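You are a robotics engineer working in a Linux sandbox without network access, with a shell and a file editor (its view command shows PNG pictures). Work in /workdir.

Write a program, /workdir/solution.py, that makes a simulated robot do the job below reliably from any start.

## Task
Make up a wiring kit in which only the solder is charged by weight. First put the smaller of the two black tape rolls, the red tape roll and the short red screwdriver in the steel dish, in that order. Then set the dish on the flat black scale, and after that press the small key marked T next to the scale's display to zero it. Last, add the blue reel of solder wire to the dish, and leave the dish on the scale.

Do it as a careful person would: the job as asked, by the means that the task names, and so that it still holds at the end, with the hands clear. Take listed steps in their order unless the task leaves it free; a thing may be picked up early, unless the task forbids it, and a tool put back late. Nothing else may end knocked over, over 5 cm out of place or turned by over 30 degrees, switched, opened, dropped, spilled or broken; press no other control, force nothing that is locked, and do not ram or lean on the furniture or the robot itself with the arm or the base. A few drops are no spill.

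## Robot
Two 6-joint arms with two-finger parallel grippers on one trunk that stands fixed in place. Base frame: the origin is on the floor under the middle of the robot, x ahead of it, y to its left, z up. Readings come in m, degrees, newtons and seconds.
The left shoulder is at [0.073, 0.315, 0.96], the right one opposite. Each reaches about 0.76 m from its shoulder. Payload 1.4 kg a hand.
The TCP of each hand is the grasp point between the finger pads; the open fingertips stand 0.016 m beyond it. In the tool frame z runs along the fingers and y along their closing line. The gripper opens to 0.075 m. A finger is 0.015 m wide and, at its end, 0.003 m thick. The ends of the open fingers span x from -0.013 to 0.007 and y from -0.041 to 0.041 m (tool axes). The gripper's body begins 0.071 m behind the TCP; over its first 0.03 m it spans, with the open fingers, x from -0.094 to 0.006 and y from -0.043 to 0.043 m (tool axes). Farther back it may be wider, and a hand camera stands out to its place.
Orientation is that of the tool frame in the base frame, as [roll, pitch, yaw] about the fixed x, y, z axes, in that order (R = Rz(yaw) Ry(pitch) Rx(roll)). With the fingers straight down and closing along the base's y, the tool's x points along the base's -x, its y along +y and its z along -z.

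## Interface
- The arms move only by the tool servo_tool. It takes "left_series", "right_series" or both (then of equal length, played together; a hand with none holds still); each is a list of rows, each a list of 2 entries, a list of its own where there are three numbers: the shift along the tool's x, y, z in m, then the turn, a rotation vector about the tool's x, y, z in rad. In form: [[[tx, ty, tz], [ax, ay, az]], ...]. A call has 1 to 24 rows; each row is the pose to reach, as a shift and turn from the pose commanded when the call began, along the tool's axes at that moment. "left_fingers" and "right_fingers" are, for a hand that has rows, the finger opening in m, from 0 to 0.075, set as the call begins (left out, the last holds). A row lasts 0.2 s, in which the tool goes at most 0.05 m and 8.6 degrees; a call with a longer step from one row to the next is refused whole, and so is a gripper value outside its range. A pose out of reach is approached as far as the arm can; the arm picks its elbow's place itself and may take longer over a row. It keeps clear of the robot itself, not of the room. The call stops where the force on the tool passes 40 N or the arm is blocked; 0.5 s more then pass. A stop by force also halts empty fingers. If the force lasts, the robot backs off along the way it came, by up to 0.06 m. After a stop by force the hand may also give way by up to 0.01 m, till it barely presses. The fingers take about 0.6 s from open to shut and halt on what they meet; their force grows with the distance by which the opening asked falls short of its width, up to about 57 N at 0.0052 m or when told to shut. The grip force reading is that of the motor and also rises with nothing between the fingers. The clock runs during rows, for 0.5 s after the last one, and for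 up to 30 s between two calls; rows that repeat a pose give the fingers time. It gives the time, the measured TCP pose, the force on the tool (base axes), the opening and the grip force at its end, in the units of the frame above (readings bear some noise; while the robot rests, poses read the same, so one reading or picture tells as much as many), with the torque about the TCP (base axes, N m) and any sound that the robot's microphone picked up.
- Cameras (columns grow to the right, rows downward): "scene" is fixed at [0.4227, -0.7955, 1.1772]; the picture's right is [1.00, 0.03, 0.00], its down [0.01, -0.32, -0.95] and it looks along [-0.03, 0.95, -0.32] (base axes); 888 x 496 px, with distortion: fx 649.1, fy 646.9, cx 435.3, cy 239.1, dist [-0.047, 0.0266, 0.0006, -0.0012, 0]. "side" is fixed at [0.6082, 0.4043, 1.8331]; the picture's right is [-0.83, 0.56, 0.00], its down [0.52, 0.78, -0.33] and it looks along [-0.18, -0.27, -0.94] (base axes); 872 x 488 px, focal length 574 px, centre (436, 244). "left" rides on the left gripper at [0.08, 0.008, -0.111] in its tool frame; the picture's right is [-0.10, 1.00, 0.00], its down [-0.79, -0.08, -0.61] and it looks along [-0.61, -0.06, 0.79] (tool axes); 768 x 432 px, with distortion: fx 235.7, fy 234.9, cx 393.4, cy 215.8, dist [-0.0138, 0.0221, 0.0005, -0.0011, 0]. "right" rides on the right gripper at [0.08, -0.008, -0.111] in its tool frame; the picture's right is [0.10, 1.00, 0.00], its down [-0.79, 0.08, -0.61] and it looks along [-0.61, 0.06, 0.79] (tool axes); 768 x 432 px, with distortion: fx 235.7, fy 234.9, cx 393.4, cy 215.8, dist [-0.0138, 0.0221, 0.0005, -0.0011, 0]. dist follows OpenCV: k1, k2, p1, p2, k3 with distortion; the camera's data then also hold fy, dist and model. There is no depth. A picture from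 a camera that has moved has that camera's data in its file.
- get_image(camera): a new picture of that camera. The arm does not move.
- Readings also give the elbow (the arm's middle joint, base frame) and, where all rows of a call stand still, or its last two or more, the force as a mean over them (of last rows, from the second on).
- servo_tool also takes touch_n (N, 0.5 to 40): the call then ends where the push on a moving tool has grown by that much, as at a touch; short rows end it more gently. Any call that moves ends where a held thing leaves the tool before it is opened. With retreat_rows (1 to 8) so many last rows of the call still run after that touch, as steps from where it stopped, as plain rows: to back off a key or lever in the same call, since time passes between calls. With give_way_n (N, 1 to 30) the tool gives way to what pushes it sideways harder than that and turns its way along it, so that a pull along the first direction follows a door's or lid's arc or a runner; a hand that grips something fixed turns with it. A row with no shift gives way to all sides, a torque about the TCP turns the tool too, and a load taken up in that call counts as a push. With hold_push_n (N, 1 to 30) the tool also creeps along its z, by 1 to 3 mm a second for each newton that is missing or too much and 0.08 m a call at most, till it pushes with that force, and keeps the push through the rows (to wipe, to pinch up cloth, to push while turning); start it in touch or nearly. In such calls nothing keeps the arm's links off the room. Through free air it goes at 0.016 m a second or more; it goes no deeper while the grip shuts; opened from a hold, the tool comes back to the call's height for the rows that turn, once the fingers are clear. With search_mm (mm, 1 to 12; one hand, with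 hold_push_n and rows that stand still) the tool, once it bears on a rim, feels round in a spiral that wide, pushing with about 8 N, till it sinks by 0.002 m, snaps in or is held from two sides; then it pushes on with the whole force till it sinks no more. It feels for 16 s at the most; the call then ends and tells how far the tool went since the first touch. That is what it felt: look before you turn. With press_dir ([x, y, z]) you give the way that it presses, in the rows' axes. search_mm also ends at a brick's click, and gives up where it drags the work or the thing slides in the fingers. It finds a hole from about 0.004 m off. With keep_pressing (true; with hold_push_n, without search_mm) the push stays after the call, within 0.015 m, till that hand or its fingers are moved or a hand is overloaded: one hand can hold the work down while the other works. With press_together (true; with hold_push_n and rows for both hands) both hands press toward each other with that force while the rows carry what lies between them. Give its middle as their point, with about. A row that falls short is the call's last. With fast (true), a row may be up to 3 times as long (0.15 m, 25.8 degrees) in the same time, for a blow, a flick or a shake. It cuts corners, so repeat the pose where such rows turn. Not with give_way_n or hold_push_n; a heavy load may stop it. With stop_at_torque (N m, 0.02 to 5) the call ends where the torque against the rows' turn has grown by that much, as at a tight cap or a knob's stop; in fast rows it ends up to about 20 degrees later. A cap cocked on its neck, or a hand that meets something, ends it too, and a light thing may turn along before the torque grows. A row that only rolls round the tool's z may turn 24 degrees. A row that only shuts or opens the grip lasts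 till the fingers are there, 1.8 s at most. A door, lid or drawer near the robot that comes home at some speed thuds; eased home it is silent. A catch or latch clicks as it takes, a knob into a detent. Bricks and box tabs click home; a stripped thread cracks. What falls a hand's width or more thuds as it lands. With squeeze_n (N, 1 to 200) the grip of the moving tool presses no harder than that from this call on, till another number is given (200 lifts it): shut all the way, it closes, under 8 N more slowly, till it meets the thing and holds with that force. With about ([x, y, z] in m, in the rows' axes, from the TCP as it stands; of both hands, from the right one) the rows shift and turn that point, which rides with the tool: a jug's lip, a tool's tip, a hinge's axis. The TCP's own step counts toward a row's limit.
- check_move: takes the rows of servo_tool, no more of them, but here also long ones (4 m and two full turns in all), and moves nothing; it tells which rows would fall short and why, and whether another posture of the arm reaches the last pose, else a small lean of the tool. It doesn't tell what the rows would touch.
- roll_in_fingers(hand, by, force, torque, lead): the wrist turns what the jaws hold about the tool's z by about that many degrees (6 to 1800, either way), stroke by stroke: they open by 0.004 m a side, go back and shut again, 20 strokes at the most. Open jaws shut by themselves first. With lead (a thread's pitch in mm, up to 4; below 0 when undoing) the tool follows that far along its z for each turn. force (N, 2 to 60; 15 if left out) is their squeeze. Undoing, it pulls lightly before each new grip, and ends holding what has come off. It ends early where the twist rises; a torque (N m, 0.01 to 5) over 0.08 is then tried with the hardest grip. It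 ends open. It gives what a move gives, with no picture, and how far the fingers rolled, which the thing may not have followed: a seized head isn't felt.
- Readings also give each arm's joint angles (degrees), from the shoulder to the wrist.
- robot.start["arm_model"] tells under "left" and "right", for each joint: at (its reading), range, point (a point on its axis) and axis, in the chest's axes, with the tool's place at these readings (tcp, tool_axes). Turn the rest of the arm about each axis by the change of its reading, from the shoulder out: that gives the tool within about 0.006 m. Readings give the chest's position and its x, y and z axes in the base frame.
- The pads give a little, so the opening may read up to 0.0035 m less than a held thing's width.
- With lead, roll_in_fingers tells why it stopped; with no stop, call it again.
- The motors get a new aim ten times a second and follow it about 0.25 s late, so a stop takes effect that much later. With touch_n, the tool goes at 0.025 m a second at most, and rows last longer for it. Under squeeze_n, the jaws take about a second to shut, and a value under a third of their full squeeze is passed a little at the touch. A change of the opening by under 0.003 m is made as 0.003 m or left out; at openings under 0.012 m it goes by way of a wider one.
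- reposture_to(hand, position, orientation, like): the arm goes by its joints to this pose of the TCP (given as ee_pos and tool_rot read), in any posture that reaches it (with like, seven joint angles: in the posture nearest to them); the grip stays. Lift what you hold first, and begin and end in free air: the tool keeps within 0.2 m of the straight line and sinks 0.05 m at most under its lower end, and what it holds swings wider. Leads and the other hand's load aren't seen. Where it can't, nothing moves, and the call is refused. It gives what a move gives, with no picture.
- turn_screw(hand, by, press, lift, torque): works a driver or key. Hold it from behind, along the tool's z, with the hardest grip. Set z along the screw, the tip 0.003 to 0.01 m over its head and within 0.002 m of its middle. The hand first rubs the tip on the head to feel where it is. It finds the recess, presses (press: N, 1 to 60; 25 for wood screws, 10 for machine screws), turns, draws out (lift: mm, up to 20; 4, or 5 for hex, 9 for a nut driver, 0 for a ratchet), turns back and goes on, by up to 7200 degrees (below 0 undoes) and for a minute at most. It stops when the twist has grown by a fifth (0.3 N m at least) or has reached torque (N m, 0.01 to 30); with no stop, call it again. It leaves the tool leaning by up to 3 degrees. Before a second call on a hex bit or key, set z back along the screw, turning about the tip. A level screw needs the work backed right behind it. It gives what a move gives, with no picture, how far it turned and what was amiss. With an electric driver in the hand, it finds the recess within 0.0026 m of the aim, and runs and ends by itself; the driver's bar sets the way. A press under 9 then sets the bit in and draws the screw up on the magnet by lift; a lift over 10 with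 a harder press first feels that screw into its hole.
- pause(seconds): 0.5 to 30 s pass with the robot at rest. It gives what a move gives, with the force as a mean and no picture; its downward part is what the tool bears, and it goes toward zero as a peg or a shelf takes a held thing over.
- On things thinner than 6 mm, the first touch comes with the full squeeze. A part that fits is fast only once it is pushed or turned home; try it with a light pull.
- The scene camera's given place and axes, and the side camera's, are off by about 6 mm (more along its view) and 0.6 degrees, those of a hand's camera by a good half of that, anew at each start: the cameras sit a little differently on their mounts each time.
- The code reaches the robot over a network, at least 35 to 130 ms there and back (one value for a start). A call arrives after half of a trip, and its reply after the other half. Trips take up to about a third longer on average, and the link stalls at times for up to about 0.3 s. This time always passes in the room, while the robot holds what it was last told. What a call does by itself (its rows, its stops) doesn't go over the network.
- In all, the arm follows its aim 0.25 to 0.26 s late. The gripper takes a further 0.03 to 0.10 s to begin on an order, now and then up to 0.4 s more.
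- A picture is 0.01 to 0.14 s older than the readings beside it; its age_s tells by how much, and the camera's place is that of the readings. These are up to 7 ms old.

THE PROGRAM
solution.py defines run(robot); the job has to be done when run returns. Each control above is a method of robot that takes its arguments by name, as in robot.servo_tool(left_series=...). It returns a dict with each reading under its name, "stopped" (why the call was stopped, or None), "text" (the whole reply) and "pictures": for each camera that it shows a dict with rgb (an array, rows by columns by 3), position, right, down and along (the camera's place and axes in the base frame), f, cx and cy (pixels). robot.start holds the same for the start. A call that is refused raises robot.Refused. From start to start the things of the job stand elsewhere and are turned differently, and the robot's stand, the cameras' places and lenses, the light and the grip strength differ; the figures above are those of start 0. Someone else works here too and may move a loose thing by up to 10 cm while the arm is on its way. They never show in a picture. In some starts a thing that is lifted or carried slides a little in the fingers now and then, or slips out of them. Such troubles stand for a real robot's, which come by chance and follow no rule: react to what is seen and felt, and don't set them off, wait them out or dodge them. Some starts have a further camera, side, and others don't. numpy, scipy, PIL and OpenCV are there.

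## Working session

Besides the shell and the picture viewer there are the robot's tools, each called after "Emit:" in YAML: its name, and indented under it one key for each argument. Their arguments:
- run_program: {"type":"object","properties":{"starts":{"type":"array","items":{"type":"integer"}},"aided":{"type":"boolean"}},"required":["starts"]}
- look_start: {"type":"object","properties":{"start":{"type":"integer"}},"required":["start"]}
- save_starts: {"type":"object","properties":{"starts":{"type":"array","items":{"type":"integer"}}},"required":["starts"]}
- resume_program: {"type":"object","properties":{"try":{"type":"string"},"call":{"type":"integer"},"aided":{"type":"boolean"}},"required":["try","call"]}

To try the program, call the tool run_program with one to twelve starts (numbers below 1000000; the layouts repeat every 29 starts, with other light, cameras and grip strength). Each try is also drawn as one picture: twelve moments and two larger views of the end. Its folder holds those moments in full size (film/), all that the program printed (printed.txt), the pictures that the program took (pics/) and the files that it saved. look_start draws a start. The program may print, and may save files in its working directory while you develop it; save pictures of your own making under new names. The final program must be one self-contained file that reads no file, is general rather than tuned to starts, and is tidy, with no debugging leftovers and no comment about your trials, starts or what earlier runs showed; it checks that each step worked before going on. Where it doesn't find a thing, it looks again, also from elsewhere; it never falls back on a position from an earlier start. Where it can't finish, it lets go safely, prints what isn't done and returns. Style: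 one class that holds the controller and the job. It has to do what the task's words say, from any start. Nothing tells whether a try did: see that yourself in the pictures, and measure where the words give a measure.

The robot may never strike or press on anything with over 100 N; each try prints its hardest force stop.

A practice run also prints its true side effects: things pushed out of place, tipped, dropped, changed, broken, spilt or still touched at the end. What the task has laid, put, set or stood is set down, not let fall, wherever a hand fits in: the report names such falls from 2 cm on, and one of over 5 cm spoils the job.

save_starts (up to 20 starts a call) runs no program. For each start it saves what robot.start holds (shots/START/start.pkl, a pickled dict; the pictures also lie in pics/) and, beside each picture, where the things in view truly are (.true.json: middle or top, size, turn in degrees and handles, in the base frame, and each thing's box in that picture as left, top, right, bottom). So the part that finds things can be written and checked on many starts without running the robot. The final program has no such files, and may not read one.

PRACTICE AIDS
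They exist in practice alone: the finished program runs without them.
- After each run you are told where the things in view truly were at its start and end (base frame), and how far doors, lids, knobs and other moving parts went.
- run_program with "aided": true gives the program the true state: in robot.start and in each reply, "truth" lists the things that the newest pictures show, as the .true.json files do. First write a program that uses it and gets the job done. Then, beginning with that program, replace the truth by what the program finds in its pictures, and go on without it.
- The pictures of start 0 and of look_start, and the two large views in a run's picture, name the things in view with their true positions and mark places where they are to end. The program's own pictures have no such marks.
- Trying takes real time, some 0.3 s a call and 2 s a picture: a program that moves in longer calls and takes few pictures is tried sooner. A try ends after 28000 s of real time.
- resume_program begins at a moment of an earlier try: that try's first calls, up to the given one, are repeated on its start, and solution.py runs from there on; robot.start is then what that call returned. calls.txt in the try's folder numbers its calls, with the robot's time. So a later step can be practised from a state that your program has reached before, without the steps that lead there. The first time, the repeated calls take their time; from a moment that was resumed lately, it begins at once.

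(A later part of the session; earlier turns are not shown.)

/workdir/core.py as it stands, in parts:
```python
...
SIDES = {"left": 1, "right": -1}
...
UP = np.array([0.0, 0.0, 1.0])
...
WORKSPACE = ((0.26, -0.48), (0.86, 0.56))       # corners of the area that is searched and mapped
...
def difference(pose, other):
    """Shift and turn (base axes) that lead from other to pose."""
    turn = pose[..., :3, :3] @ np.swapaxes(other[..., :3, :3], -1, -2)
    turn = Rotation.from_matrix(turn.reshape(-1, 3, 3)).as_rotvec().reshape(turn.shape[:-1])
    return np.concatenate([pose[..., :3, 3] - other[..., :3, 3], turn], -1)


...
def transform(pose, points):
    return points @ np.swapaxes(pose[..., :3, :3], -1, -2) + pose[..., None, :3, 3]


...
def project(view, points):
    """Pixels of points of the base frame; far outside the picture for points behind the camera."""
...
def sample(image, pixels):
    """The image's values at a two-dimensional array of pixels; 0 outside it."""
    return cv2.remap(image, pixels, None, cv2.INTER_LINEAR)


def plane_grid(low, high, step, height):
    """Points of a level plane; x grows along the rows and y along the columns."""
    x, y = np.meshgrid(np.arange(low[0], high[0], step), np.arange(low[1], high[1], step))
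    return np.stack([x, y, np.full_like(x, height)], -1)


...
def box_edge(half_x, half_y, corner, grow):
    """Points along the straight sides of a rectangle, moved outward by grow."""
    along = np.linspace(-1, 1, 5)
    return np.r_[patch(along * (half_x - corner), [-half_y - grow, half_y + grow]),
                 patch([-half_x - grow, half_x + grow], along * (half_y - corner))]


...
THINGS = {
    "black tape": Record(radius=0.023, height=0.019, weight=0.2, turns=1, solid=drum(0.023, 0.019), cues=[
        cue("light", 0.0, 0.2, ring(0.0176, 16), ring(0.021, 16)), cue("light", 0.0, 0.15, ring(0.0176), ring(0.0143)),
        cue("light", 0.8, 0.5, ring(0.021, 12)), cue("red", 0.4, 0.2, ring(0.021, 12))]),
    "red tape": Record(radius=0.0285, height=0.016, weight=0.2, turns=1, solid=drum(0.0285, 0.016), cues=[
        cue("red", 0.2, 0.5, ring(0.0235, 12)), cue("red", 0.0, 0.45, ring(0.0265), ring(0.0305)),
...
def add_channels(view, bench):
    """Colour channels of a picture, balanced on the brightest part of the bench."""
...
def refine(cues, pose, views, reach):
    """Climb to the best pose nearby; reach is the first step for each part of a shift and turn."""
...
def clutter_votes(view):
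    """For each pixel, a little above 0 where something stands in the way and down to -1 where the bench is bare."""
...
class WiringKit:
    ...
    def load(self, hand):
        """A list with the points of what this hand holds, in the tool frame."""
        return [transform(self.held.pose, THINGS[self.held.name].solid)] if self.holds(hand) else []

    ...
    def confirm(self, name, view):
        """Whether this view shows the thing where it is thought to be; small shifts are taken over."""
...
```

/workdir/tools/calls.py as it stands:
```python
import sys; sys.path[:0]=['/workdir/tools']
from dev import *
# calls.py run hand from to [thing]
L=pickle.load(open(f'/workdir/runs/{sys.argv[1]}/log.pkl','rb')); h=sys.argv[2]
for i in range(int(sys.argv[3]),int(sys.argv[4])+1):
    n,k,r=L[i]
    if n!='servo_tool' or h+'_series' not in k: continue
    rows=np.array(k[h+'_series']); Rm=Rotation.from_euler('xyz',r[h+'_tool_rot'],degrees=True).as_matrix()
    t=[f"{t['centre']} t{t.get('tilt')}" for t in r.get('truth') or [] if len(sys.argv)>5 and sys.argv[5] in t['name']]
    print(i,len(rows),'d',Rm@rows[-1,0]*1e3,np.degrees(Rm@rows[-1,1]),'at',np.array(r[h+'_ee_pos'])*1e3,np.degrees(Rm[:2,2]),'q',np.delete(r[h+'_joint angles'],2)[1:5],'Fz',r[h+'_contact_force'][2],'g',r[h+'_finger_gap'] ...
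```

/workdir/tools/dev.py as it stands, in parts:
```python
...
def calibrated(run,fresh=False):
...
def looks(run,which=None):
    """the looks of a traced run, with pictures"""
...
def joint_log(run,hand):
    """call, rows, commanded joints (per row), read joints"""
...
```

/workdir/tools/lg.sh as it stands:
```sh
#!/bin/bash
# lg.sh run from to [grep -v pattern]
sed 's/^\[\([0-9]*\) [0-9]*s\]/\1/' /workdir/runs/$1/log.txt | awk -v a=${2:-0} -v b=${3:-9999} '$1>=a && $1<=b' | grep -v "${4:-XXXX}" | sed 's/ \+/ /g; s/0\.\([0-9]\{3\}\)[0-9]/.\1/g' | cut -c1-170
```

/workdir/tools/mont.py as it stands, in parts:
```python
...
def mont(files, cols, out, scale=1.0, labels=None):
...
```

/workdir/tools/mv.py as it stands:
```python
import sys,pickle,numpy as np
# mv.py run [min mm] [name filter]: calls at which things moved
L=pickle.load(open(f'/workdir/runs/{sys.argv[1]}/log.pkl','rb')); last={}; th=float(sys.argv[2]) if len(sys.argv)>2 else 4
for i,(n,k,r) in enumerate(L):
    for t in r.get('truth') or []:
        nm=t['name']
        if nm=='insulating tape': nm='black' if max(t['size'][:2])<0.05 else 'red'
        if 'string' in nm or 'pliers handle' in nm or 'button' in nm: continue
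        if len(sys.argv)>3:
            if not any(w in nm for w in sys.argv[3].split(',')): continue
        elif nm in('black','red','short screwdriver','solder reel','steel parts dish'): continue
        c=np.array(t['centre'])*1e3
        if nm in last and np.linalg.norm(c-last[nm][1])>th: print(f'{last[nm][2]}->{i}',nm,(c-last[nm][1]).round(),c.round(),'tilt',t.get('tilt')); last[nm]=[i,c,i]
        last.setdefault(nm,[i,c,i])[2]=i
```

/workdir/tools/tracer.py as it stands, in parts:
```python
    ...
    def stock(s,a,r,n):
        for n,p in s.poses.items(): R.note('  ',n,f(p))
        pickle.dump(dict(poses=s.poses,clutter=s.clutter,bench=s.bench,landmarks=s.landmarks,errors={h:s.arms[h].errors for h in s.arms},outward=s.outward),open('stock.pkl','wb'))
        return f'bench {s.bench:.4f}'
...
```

View /workdir/view/a.png

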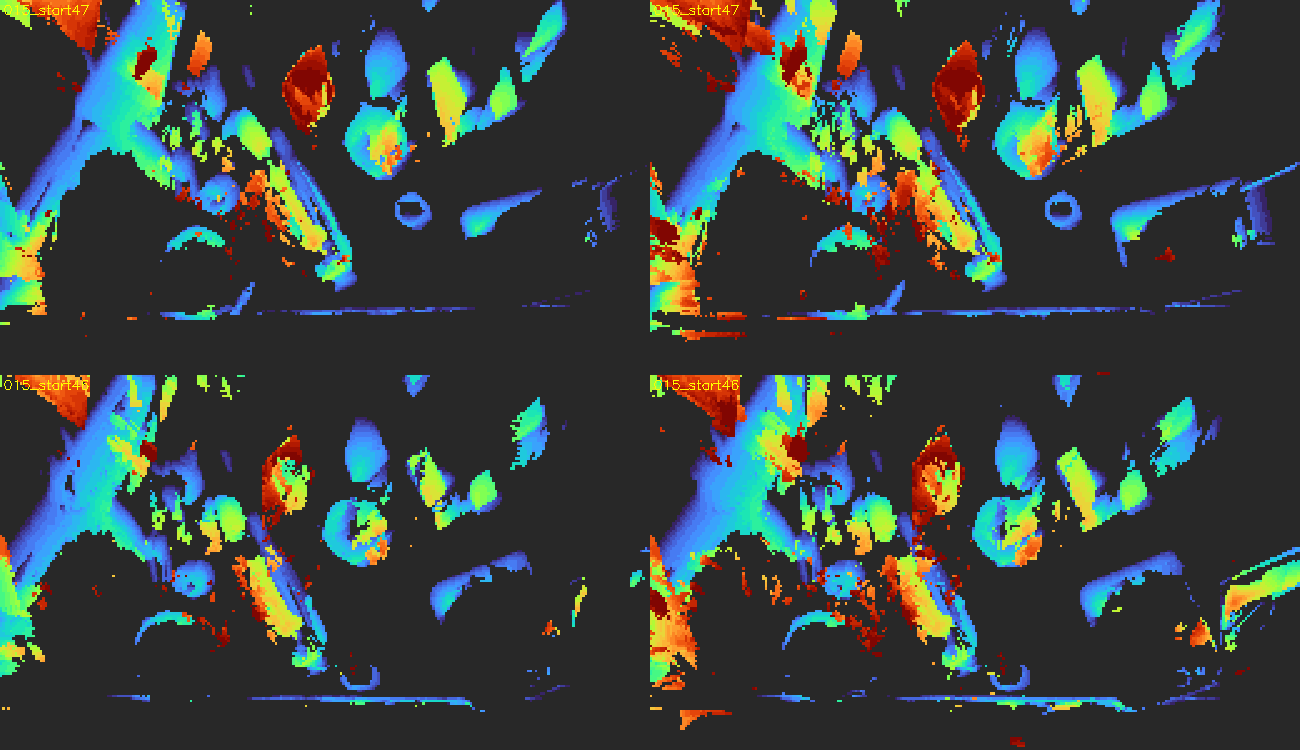

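```bash
cd /workdir; cat > /tmp/cl2.py <<'E'
import sys; sys.path[:0]=['/workdir/tools']
from dev import *
for run in sys.argv[1:]:
    R,k,V=calibrated('/workdir/runs/'+run); S=pickle.load(open(f'/workdir/runs/{run}/stock.pkl','rb')); bench=S['bench']
    for v in V: add_channels(v,bench)
    cells = np.float32(plane_grid(*WORKSPACE, 0.004, bench) + np.arange(0.004, 0.16, 0.005)[:, None, None, None] * UP)
    rows = cells.reshape(-1, cells.shape[2], 3)
    tot=sum(sample(clutter_votes(view), project(view, rows)).reshape(cells.shape[:3]) for view in V)
    off=np.r_[S['poses']['dish'][:2,3]-[.424,.327],bench-.76]
    pickle.dump((cells,tot,off,S['poses']),open(f'/workdir/runs/{run}/votes.pkl','wb'))
    labels,n=ndimage.label(tot>.7,np.ones((3,3,3))); size=np.bincount(labels.ravel()); st=set(labels[:6].ravel()); out=[]
    for l in np.argsort(-size)[1:]:
        if size[l]<60: break
        if l in st: continue
        m=labels==l; c=(cells[m].mean(0)-off)*1e3
        if c[1]<480 and c[0]<780: out.append(f"({c[0]:.0f},{c[1]:.0f},{c[2]:.0f}) n{size[l]} v{tot[m].max():.1f} s{(tot[m]>1.5).sum()}")
    print(run[9:],'; '.join(out[:7]))
E
export OMP_NUM_THREADS=1; (python3 /tmp/cl2.py 015_start47 015_start46 015_start41 015_start0 >/tmp/o1 & python3 /tmp/cl2.py 015_start52 015_start35 015_start34 015_start3 >/tmp/o2; wait); cat /tmp/o1 /tmp/o2
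```

```text
47 (722,164,871) n3857 v2.8 s1577; (521,175,843) n1069 v2.8 s807; (538,221,878) n188 v2.5 s36; (776,332,883) n168 v1.4 s0; (764,422,913) n168 v1.3 s0; (556,247,893) n108 v1.9 s10; (499,181,810) n108 v2.6 s60
46 (711,158,863) n1618 v2.4 s460; (519,173,848) n1356 v2.6 s878; (630,8,846) n240 v2.0 s33; (594,-0,867) n167 v2.0 s49; (616,267,859) n141 v2.2 s47; (504,-316,836) n137 v1.0 s0; (756,369,912) n120 v1.2 s0
41 (712,149,868) n3660 v2.8 s1292; (608,264,861) n101 v2.2 s15; (723,376,828) n69 v1.5 s0
0 (708,159,875) n3212 v2.8 s1525; (523,181,850) n1817 v2.6 s1088; (640,350,835) n104 v2.6 s38; (614,305,836) n62 v2.5 s14
52 (708,164,865) n3172 v2.6 s1078; (513,174,842) n1182 v2.6 s852; (633,16,844) n228 v2.2 s76; (542,208,869) n124 v2.2 s20; (471,181,871) n101 v2.1 s24; (611,271,861) n97 v2.0 s25; (549,337,903) n87 v2.3 s24
35 (704,167,891) n1506 v2.8 s451; (725,137,827) n637 v2.8 s178; (604,-11,861) n518 v2.5 s140; (452,235,909) n64 v2.0 s14
34 (710,165,850) n980 v2.6 s318; (549,-312,847) n144 v1.2 s0; (627,187,903) n113 v2.0 s22; (629,16,847) n92 v2.3 s23; (630,319,832) n75 v2.6 s25; (575,126,910) n61 v2.0 s19
3 (716,164,866) n1539 v2.6 s594; (500,181,814) n142 v2.6 s45; (586,245,881) n142 v1.9 s13; (479,107,805) n124 v2.4 s61; (627,295,861) n102 v2.0 s12; (661,-76,854) n86 v2.0 s20; (505,199,866) n77 v2.3 s12
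```

```bash
cd /workdir; cat > /tmp/lag.py <<'E'
import sys; sys.path[:0]=['/workdir/tools']
from dev import *
for d in sorted(glob.glob('/workdir/runs/01[45]*')):
    run=os.path.basename(d)
    for h in SIDES:
        J,arm=joint_log(run,h); o=[]
        for j in J:
            if 0.0015<j.reply[h+'_finger_gap']<0.007 and j.reply[h+'_gripper_force']>5:
                e=difference(j.command,j.reading); o.append((norm(e[:3])*1e3,np.degrees(norm(e[3:])),np.abs(j.c[-1]-j.q).max(),j.call,len(j.c)))
        if o: o=np.array(o); print(run,h,'max lag',o[:,:3].max(0),'first',o[1] if len(o)>1 else '')
J,arm=joint_log('015_start46','right')
for j in J:
    if 176<=j.call<=181: print(j.call,j.c[0],j.c[-1],j.q,j.t)
E
python3 /tmp/lag.py
```

```text
014_start0 left max lag [32.9  6.2  4.7] first [  2.4   0.3   0.5 175.    1. ]
014_start1 left max lag [37.9  6.3  4.5] first [ 30.    5.8   2.9 166.   13. ]
014_start19 left max lag [37.2  6.3  4.1] first [  1.4   0.3   0.6 159.    1. ]
015_start0 left max lag [30.8  6.   3.4] first [ 30.8   6.    2.7 190.   13. ]
015_start3 right max lag [46.5  7.   4.1] first [ 46.5   7.    2.9 169.   15. ]
015_start34 left max lag [36.7  6.4  5.1] first [ 29.2   5.8   2.9 153.   13. ]
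015_start35 left max lag [45.9  7.7  5.2] first [ 29.9   6.4   2.8 169.   12. ]
015_start41 left max lag [49.6  8.2  4.1] first [ 32.2   6.8   3.  166.   13. ]
015_start46 right max lag [45.2  4.2  6.9] first [  0.    0.    6.8 180.   17. ]
015_start47 right max lag [53.7  7.7  4.5] first [ 53.7   7.7   2.8 221.   15. ]
015_start52 right max lag [57.7  8.3  4.4] first [ 57.7   8.3   3.2 202.   14. ]
176 [ 58.4  64.1  54.3  24.5 107.6  60.7] [ 58.4  64.1  54.3  24.5 107.6  60.7] [ 58.4  63.8  54.1  24.7 107.4  60.5] 315.9
177 [ 58.4  64.1  54.3  24.5 107.6  60.7] [ 58.4  64.1  54.3  24.5 107.6  60.7] [ 58.4  63.7  54.3  24.5 107.3  60.4] 316.9
178 [ 58.4  64.1  54.3  24.5 107.6  60.7] [ 58.4  64.1  54.3  24.5 107.6  60.7] [ 58.4  63.6  54.3  24.7 107.4  60.5] 318.3
179 [ 58.4  64.1  54.3  24.5 107.6  60.7] [ 58.4  64.1  54.3  24.5 107.6  60.7] [ 58.3  63.5  54.6  23.7 107.7  61. ] 319.3
180 [ 58.4  63.8  54.4  24.1 107.5  60.8] [ 58.3  58.2  48.5  28.3 107.2  62. ] [ 58.1  62.1  50.9  35.  107.9  60.2] 323.8
181 [ 58.1  61.8  50.9  34.6 107.8  60.3] [ 58.1  58.3  42.2  41.4 107.4  61.1] [ 58.1  58.5  47.3  39.5 107.9  60.7] 327.4
```

```bash
cd /workdir; python3 tools/calls.py 015_start46 right 176 181 dish | cut -c1-180; python3 - <<'E'
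import pickle
L=pickle.load(open('/workdir/runs/015_start46/log.pkl','rb'))
print([l for l in L[180][2]['text'].splitlines() if 'left' not in l and 'chest' not in l])
E
bash tools/lg.sh 015_start46 207 232 'search\|>\|fingers\|travel' | cut -c1-150
```

```text
176 1 d [-1.5 -3.6 -1.4] [-0.6  0.6 -0.1] at [402.8 231.8 808.5] [32.  19.3] q [ 63.6  54.3  24.6 107.4] Fz 0.4 g 0.0296 [0.424, 0.277, 0.783] t2  
177 1 d [0. 0. 0.] [0. 0. 0.] at [402.9 231.8 808.5] [32.  19.4] q [ 63.6  54.3  24.6 107.4] Fz 1.0 g 0.0116 [0.424, 0.277, 0.783] t2  
178 1 d [0. 0. 0.] [0. 0. 0.] at [402.8 231.  808.3] [32.  19.2] q [ 63.6  54.3  24.7 107.4] Fz 1.1 g 0.0092 [0.424, 0.278, 0.783] t2  
179 1 d [0. 0. 0.] [0. 0. 0.] at [405.5 232.9 810.8] [32.6 19.6] q [ 63.4  54.7  23.6 107.6] Fz 1.0 g 0.0044 [0.42, 0.281, 0.784] t4  
180 17 d [16.2 27.4 92.9] [ 7.7 -3.6 -0.9] at [396.2 212.6 824.6] [30.2 15.2] q [ 62.   51.   35.1 107.9] Fz -1.3 g 0.0044 [0.406, 0.26, 0.791] t5 stopped in row 17 (right hand): t
181 15 d [ 6.1 12.1 83.6] [ 5.9 -2.6 -0.4] at [399.1 217.1 875.9] [31.3 17. ] q [ 58.5  47.3  39.5 107.9] Fz -6.7 g 0.0044 [0.41, 0.266, 0.842] t3  
['time_s: 323.8', 'right_ee_pos: [0.3962, 0.2126, 0.8246]', 'right_tool_rot: [157.8, 29.3, 166.9]', 'right_contact_force: [1.3, 0.7, -1.3]', 'right_ft_torque: [-0.2, 0.03, -0.02]', 'right_finger_gap: 0.0044', 'right_gripper_force: 58.3', 'right_joint angles: [58.1, 62.0, 0.0, 51.0, 35.1, 107.9, 60.2]', 'right_elbow: [0.194, -0.0849, 1.0838]', "right joints allow a turn about the tool's z of: [50.0, -50.0]", 'stops so far: 1', 'stopped in row 17 (right hand): the arm was blocked; the commanded pose is now the measured one']
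220 refine scale [.365,-.274,.775 y-69 t0,0] 0.87 shift [ 0. -0. 0.]
220 refine scale [.365,-.273,.775 y-69 t0,0] 0.81 shift [0.1 0.7 0. ]
223 refine reel [.377,-.015,.783 y-132 t0,0] 0.57 shift [-0.6 0.7 0. ]
231 refine reel [.379,-.015,.783 y-132 t0,0] 0.72 shift [1.8 0. 0. ]
```

```bash
cd /workdir; grep -E "look |(search|refine) scale|PRINT|plan_press" runs/015_start41/log.txt | awk -F'[][ ]' '$2>185 && $2<240' | sed 's/ res=.*//; s/ \+/ /g; s/0\.\([0-9]\{3\}\)[0-9]/.\1/g' | cut -c1-100;  grep -E "look |(search|refine) scale|PRINT|plan_press" runs/015_start47/log.txt | awk -F'[][ ]' '$2>245 && $2<270' | sed 's/ res=.*//; s/ \+/ /g; s/0\.\([0-9]\{3\}\)[0-9]/.\1/g' | cut -c1-100
```

```text
[193 526s] look left -> #17 s3 q3=49
[196 533s] look left -> #18 s0 q3=57
[196 534s] plan_press -> right (.416,-.305,.796 h-105 lean0 tilt0) 0 
[201 546s] look right -> #19 s2 q3=110
[201 546s] refine scale [.385,-.258,.777 y-58 t0,0] 0.79 shift [-1.1 -1.1 0. ]
[213 560s] look right -> #20 s3 q3=129
[213 560s] search scale [.385,-.258,.777 y-57 t0,0] 0.82 views 1
[216 566s] look right -> #21 s1 q3=102
[216 567s] search scale [.386,-.258,.777 y-57 t0,0] 0.73 views 2
[216 567s] refine scale [.385,-.258,.777 y-57 t0,0] 0.82 shift [-0.1 0.1 0. ]
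[216 567s] refine scale [.387,-.257,.777 y-58 t0,0] 0.61 shift [1.2 0.4 0. ]
[216 567s] PRINT Mishap: the display does not show zero
[217 568s] plan_press -> right (.415,-.305,.796 h-105 lean0 tilt0) 0 
[221 575s] look right -> #22 s3 q3=110
[221 575s] refine scale [.386,-.258,.777 y-57 t0,0] 0.78 shift [ 0.1 -0.2 0. ]
[237 592s] look right -> #23 s5 q3=129
[237 592s] search scale [.385,-.258,.777 y-57 t0,0] 0.81 views 1
[248 636s] look right -> #24 s5 q3=108
[250 641s] look right -> #25 s16 q3=82
[250 642s] plan_press -> right (.388,-.233,.800 h120 lean0 tilt-0) 0 
[254 650s] look right -> #26 s15 q3=115
[254 651s] refine scale [.443,-.218,.781 y-167 t0,0] 0.68 shift [1.5 3.2 0. ]
[264 663s] look right -> #27 s18 q3=91
[264 663s] search scale [.443,-.218,.781 y-167 t0,0] 0.78 views 1
[266 669s] look right -> #28 s23 q3=74
[266 669s] search scale [.443,-.218,.781 y-167 t0,0] 0.77 views 2
[266 669s] refine scale [.443,-.218,.781 y-167 t0,0] 0.78 shift [-0. -0. 0.]
[266 669s] refine scale [.443,-.218,.781 y-165 t0,0] 0.73 shift [0.2 0.8 0. ]
[266 669s] PRINT Mishap: the display does not show zero
[267 670s] plan_press -> right (.389,-.230,.800 h120 lean0 tilt-0) 0 
```

```bash
cd /workdir; cat > tools/disp.py <<'E'
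import sys; sys.path[:0]=['/workdir/tools']
from dev import *
# rectified displays of all looks that show them
out=[]
for d in sorted(sum((glob.glob(f'/workdir/runs/{a}*') for a in sys.argv[1:]),[])):
    run=os.path.basename(d); Ls=pickle.load(open(d+'/looks.pkl','rb')); L=pickle.load(open(d+'/log.pkl','rb'))
    idx=[]
    for i,l in enumerate(Ls):
        px=project(Record(**l),transform(l['poses']['scale'],box_edge(.03,.012,0,0)))
        if (px>0).all() and (px<[768,432]).all() and norm(l['pose'][:3,3]-l['poses']['scale'][:3,3])<.3: idx.append(i)
    for i in idx[:9]:
        v=looks(run,[i])[0]; p,s=refine(THINGS['scale'].cues,v.poses['scale'],[v],[.002,.002,0,0,0,.03])
        if s<.55: continue
        face=plane_grid((-0.032,-0.014),(0.032,0.014),0.0005,0)
        out.append((run,i,s,sample(v.channels['light'],project(v,transform(p,face)))))
pickle.dump(out,open('/tmp/disp.pkl','wb'))
mont([cv2.cvtColor(np.uint8(np.clip(o[3][::-1]*230,0,255)),cv2.COLOR_GRAY2BGR) for o in out],10,'/workdir/view/a.png',1,[f'{o[0][9:]}.{o[1]}' for o in out])
E
python3 tools/disp.py 015_start3 015_start4 015_start5 014_start1
```

```text
(no output)
```

View /workdir/view/a.png

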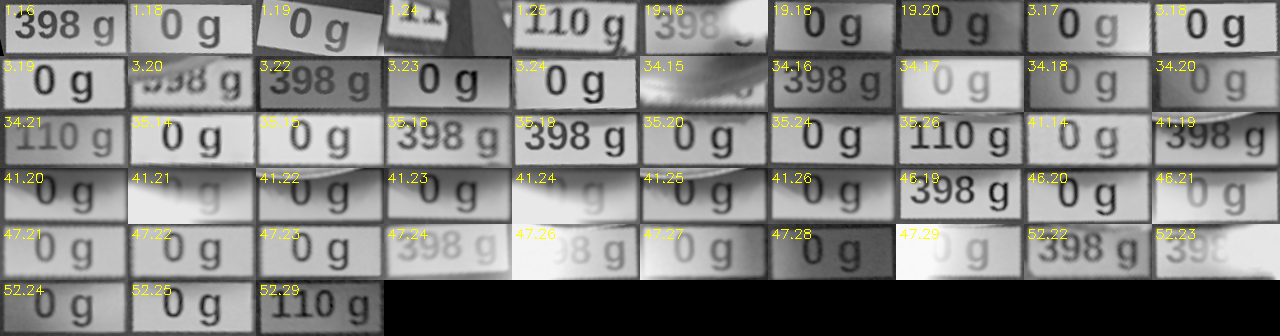

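```bash
cd /workdir; cat > /tmp/d2.py <<'E'
import sys; sys.path[:0]=['/workdir/tools']
from dev import *
D=pickle.load(open('/tmp/disp.pkl','rb')); x=np.arange(-0.032,0.032,0.0005)[:128]; rows=[]
for run,i,s,l in D:
    l=l[13:43,10:119]; xx=x[10:119]
    ink=cv2.morphologyEx(l,cv2.MORPH_BLACKHAT,np.ones((1,11))).mean(0)
    a=[ink[(xx>lo)&(xx<hi)].mean() for lo,hi in((-.026,-.018),(-.014,-.004),(.004,.014),(.018,.026))]
    rows.append(f"{run[9:]}.{i}:{s:.2f} "+','.join(f'{v*100:.0f}' if v>.03 else f'{v*100:.1f}' for v in a))
for k in range(0,len(rows),5): print(' | '.join(rows[k:k+5]))
E
python3 /tmp/d2.py
```

```text
1.16:0.91 8,15,7,12 | 1.18:0.56 0.1,14,20,0.2 | 1.19:0.58 0.2,16,12,0.4 | 1.24:0.60 3,4,0.5,0.2 | 1.25:0.81 10,10,8,16
19.16:0.74 4,5,1.3,1.1 | 19.18:0.73 0.0,14,14,0.0 | 19.20:0.66 0.5,9,9,0.0 | 3.17:0.84 0.2,17,11,0.0 | 3.18:0.89 0.2,23,26,0.2
3.19:0.90 0.2,22,23,0.2 | 3.20:0.73 4,5,5,13 | 3.22:0.82 5,7,3,7 | 3.23:0.87 0.2,16,19,0.4 | 3.24:0.88 0.1,21,25,0.2
34.15:0.55 0.3,0.0,0.4,2.4 | 34.16:0.71 4,8,4,5 | 34.17:0.80 0.2,8,9,0.2 | 34.18:0.76 0.3,9,12,0.2 | 34.20:0.72 0.3,6,9,0.1
34.21:0.82 4,4,4,7 | 35.14:0.86 0.1,23,23,0.2 | 35.15:0.82 0.1,19,18,0.1 | 35.18:0.76 8,10,5,9 | 35.19:0.90 11,17,8,18
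35.20:0.89 0.3,17,20,0.4 | 35.24:0.85 0.3,20,22,0.2 | 35.26:0.81 12,10,8,15 | 41.14:0.81 0.5,16,14,0.4 | 41.19:0.79 5,7,4,10
41.20:0.82 0.2,10,12,0.1 | 41.21:0.61 0.0,1.6,4,0.0 | 41.22:0.79 0.2,10,13,0.1 | 41.23:0.81 0.0,10,12,0.0 | 41.24:0.60 0.0,1.5,4,0.0
41.25:0.79 0.3,10,13,0.1 | 41.26:0.83 0.0,10,12,0.1 | 46.19:0.57 7,14,8,18 | 46.20:0.87 0.1,19,21,0.2 | 46.21:0.81 0.0,9,12,0.1
47.21:0.85 0.3,12,13,0.2 | 47.22:0.87 0.2,13,15,0.3 | 47.23:0.89 0.3,15,18,0.3 | 47.24:0.63 2.8,3,1.7,2.3 | 47.26:0.69 0.1,0.7,2.0,7
47.27:0.78 0.0,7,10,0.1 | 47.28:0.73 0.0,9,7,0.7 | 47.29:0.70 0.2,1.4,7,0.2 | 52.22:0.71 4,8,5,9 | 52.23:0.67 4,4,0.2,0.1
52.24:0.83 0.4,11,14,0.2 | 52.25:0.88 0.2,19,21,0.3 | 52.29:0.79 8,7,5,7
```

```bash
cd /workdir; cat > tools/lows.sh <<'E'
for d in $(ls -d /workdir/runs/$1*); do echo -n "$(basename $d): "; grep -E "  lower |>pick|>set_down|>zero|confirm.*False" $d/log.txt | sed -E 's/^\[[0-9]+ [0-9]+s\] +//' | awk '/^>pick/{printf " | %s",substr($2,1,3); next} /^>set_down/{printf " >"; next} /^>zero/{printf " | key"; next} /^confirm/{printf " !%s",substr($2,1,3); next} {printf " %.0f",$NF*1000}'; echo; done
E
bash tools/lows.sh 015; python3 tools/mv.py 015_start35 4 black | tail -12 | cut -c1-80 | head -20;  bash tools/lg.sh 015_start35 60 112 '>\|settle\|travel\|fingers' | cut -c1-110 | tail -22
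```

```text
015_start0:  | bla -1 > 1 | red 1 > 1 | scr 2 | scr 1 > 5 | dis -0 | dis !dis | dis !dis | dis !dis | dis !dis | dis !dis | dis !dis | dis !dis
015_start3:  | bla 0 > 2 | red 0 > 2 | scr 3 > 2 | dis !dis 0 !sca > -0 | key 1 | ree 1 > 0
015_start34:  | bla -1 > 0 | red 1 > 1 | scr 3 > 2 | dis 0 > 7 | key -0 | ree 0 > 0
015_start35:  | bla -0 > 1 | red 4 > 1 | scr 3 > 6 | dis -1 !sca > 7 | key -0 | ree -1 | ree -2 > 16
015_start41:  | bla -1 > 2 | red 1 > 2 | scr 5 > 2 | dis 1 !sca > 1 | key -0 | key 1 | key 0 | key -0 | key -0 | key 0 | key -0 | key 0 | key -1 | key -0
015_start46:  | bla -0 > 0 | red 1 > 2 | scr 5 > 5 | dis !dis !dis -1 | dis > 0 | key 1 | ree 27 | ree 1 > -1
015_start47:  | bla -2 > 1 | red 1 > 2 | scr 5 > 2 | dis !dis !dis -1 | dis !dis -1 !sca > 2 | key -0 | key 1 | key -1 | key -0 | ree -0 > -1
015_start52:  | bla -1 > 1 | red 2 | red !red 4 > 1 | scr 6 > 2 | dis !dis !dis -2 > 1 | key -1 | ree 0 > 0
170->171 black [  55. -292.    4.] [433. -71. 958.] tilt 2
171->172 black [  59. -133. -115.] [ 492. -204.  843.] tilt 2
173->174 black [-169.  -79.   31.] [ 323. -283.  874.] tilt 2
175->176 black [  2. 109.  38.] [ 325. -174.  912.] tilt 3
177->178 black [ 74. -26. -30.] [ 399. -200.  882.] tilt 2
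178->179 black [ 96.  -7. -32.] [ 495. -207.  850.] tilt 2
179->180 black [ 0.  1. -6.] [ 495. -206.  844.] tilt 2
181->182 black [ -3.   5. -23.] [ 492. -201.  821.] tilt 2
182->183 black [ 2. -2. -8.] [ 494. -203.  813.] tilt 2
183->184 black [-2.  1. -9.] [ 492. -202.  804.] tilt 2
189->190 black [ 3. -3.  0.] [ 495. -205.  804.] tilt 2
253->254 black [ 0. -3. -3.] [ 495. -208.  801.] tilt 0
65 refine dish [.433,.317,.798 y0 t0,-3] 0.82 shift [-0.1 -0.1 0. ]
77 search dish [.434,.319,.798 y0 t0,0] 0.70 views 1
79 search dish [.434,.319,.798 y0 t0,0] 0.71 views 2
79 search black tape [.469,.310,.788 y0 t0,0] 0.91 views 2
83 refine red tape [.560,.287,.767 y0 t0,0] 0.87 shift [-1.7 3.2 0. ]
96 refine dish [.434,.318,.798 y0 t0,-3] 0.66 shift [ 0.8 -1.4 0. ]
109 search dish [.433,.319,.798 y0 t0,0] 0.71 views 1
111 search dish [.434,.319,.798 y0 t0,0] 0.71 views 2
111 search black tape [.469,.310,.788 y0 t0,0] 0.92 views 2
111 search red tape [.430,.351,.787 y0 t0,0] 0.73 views 2
```

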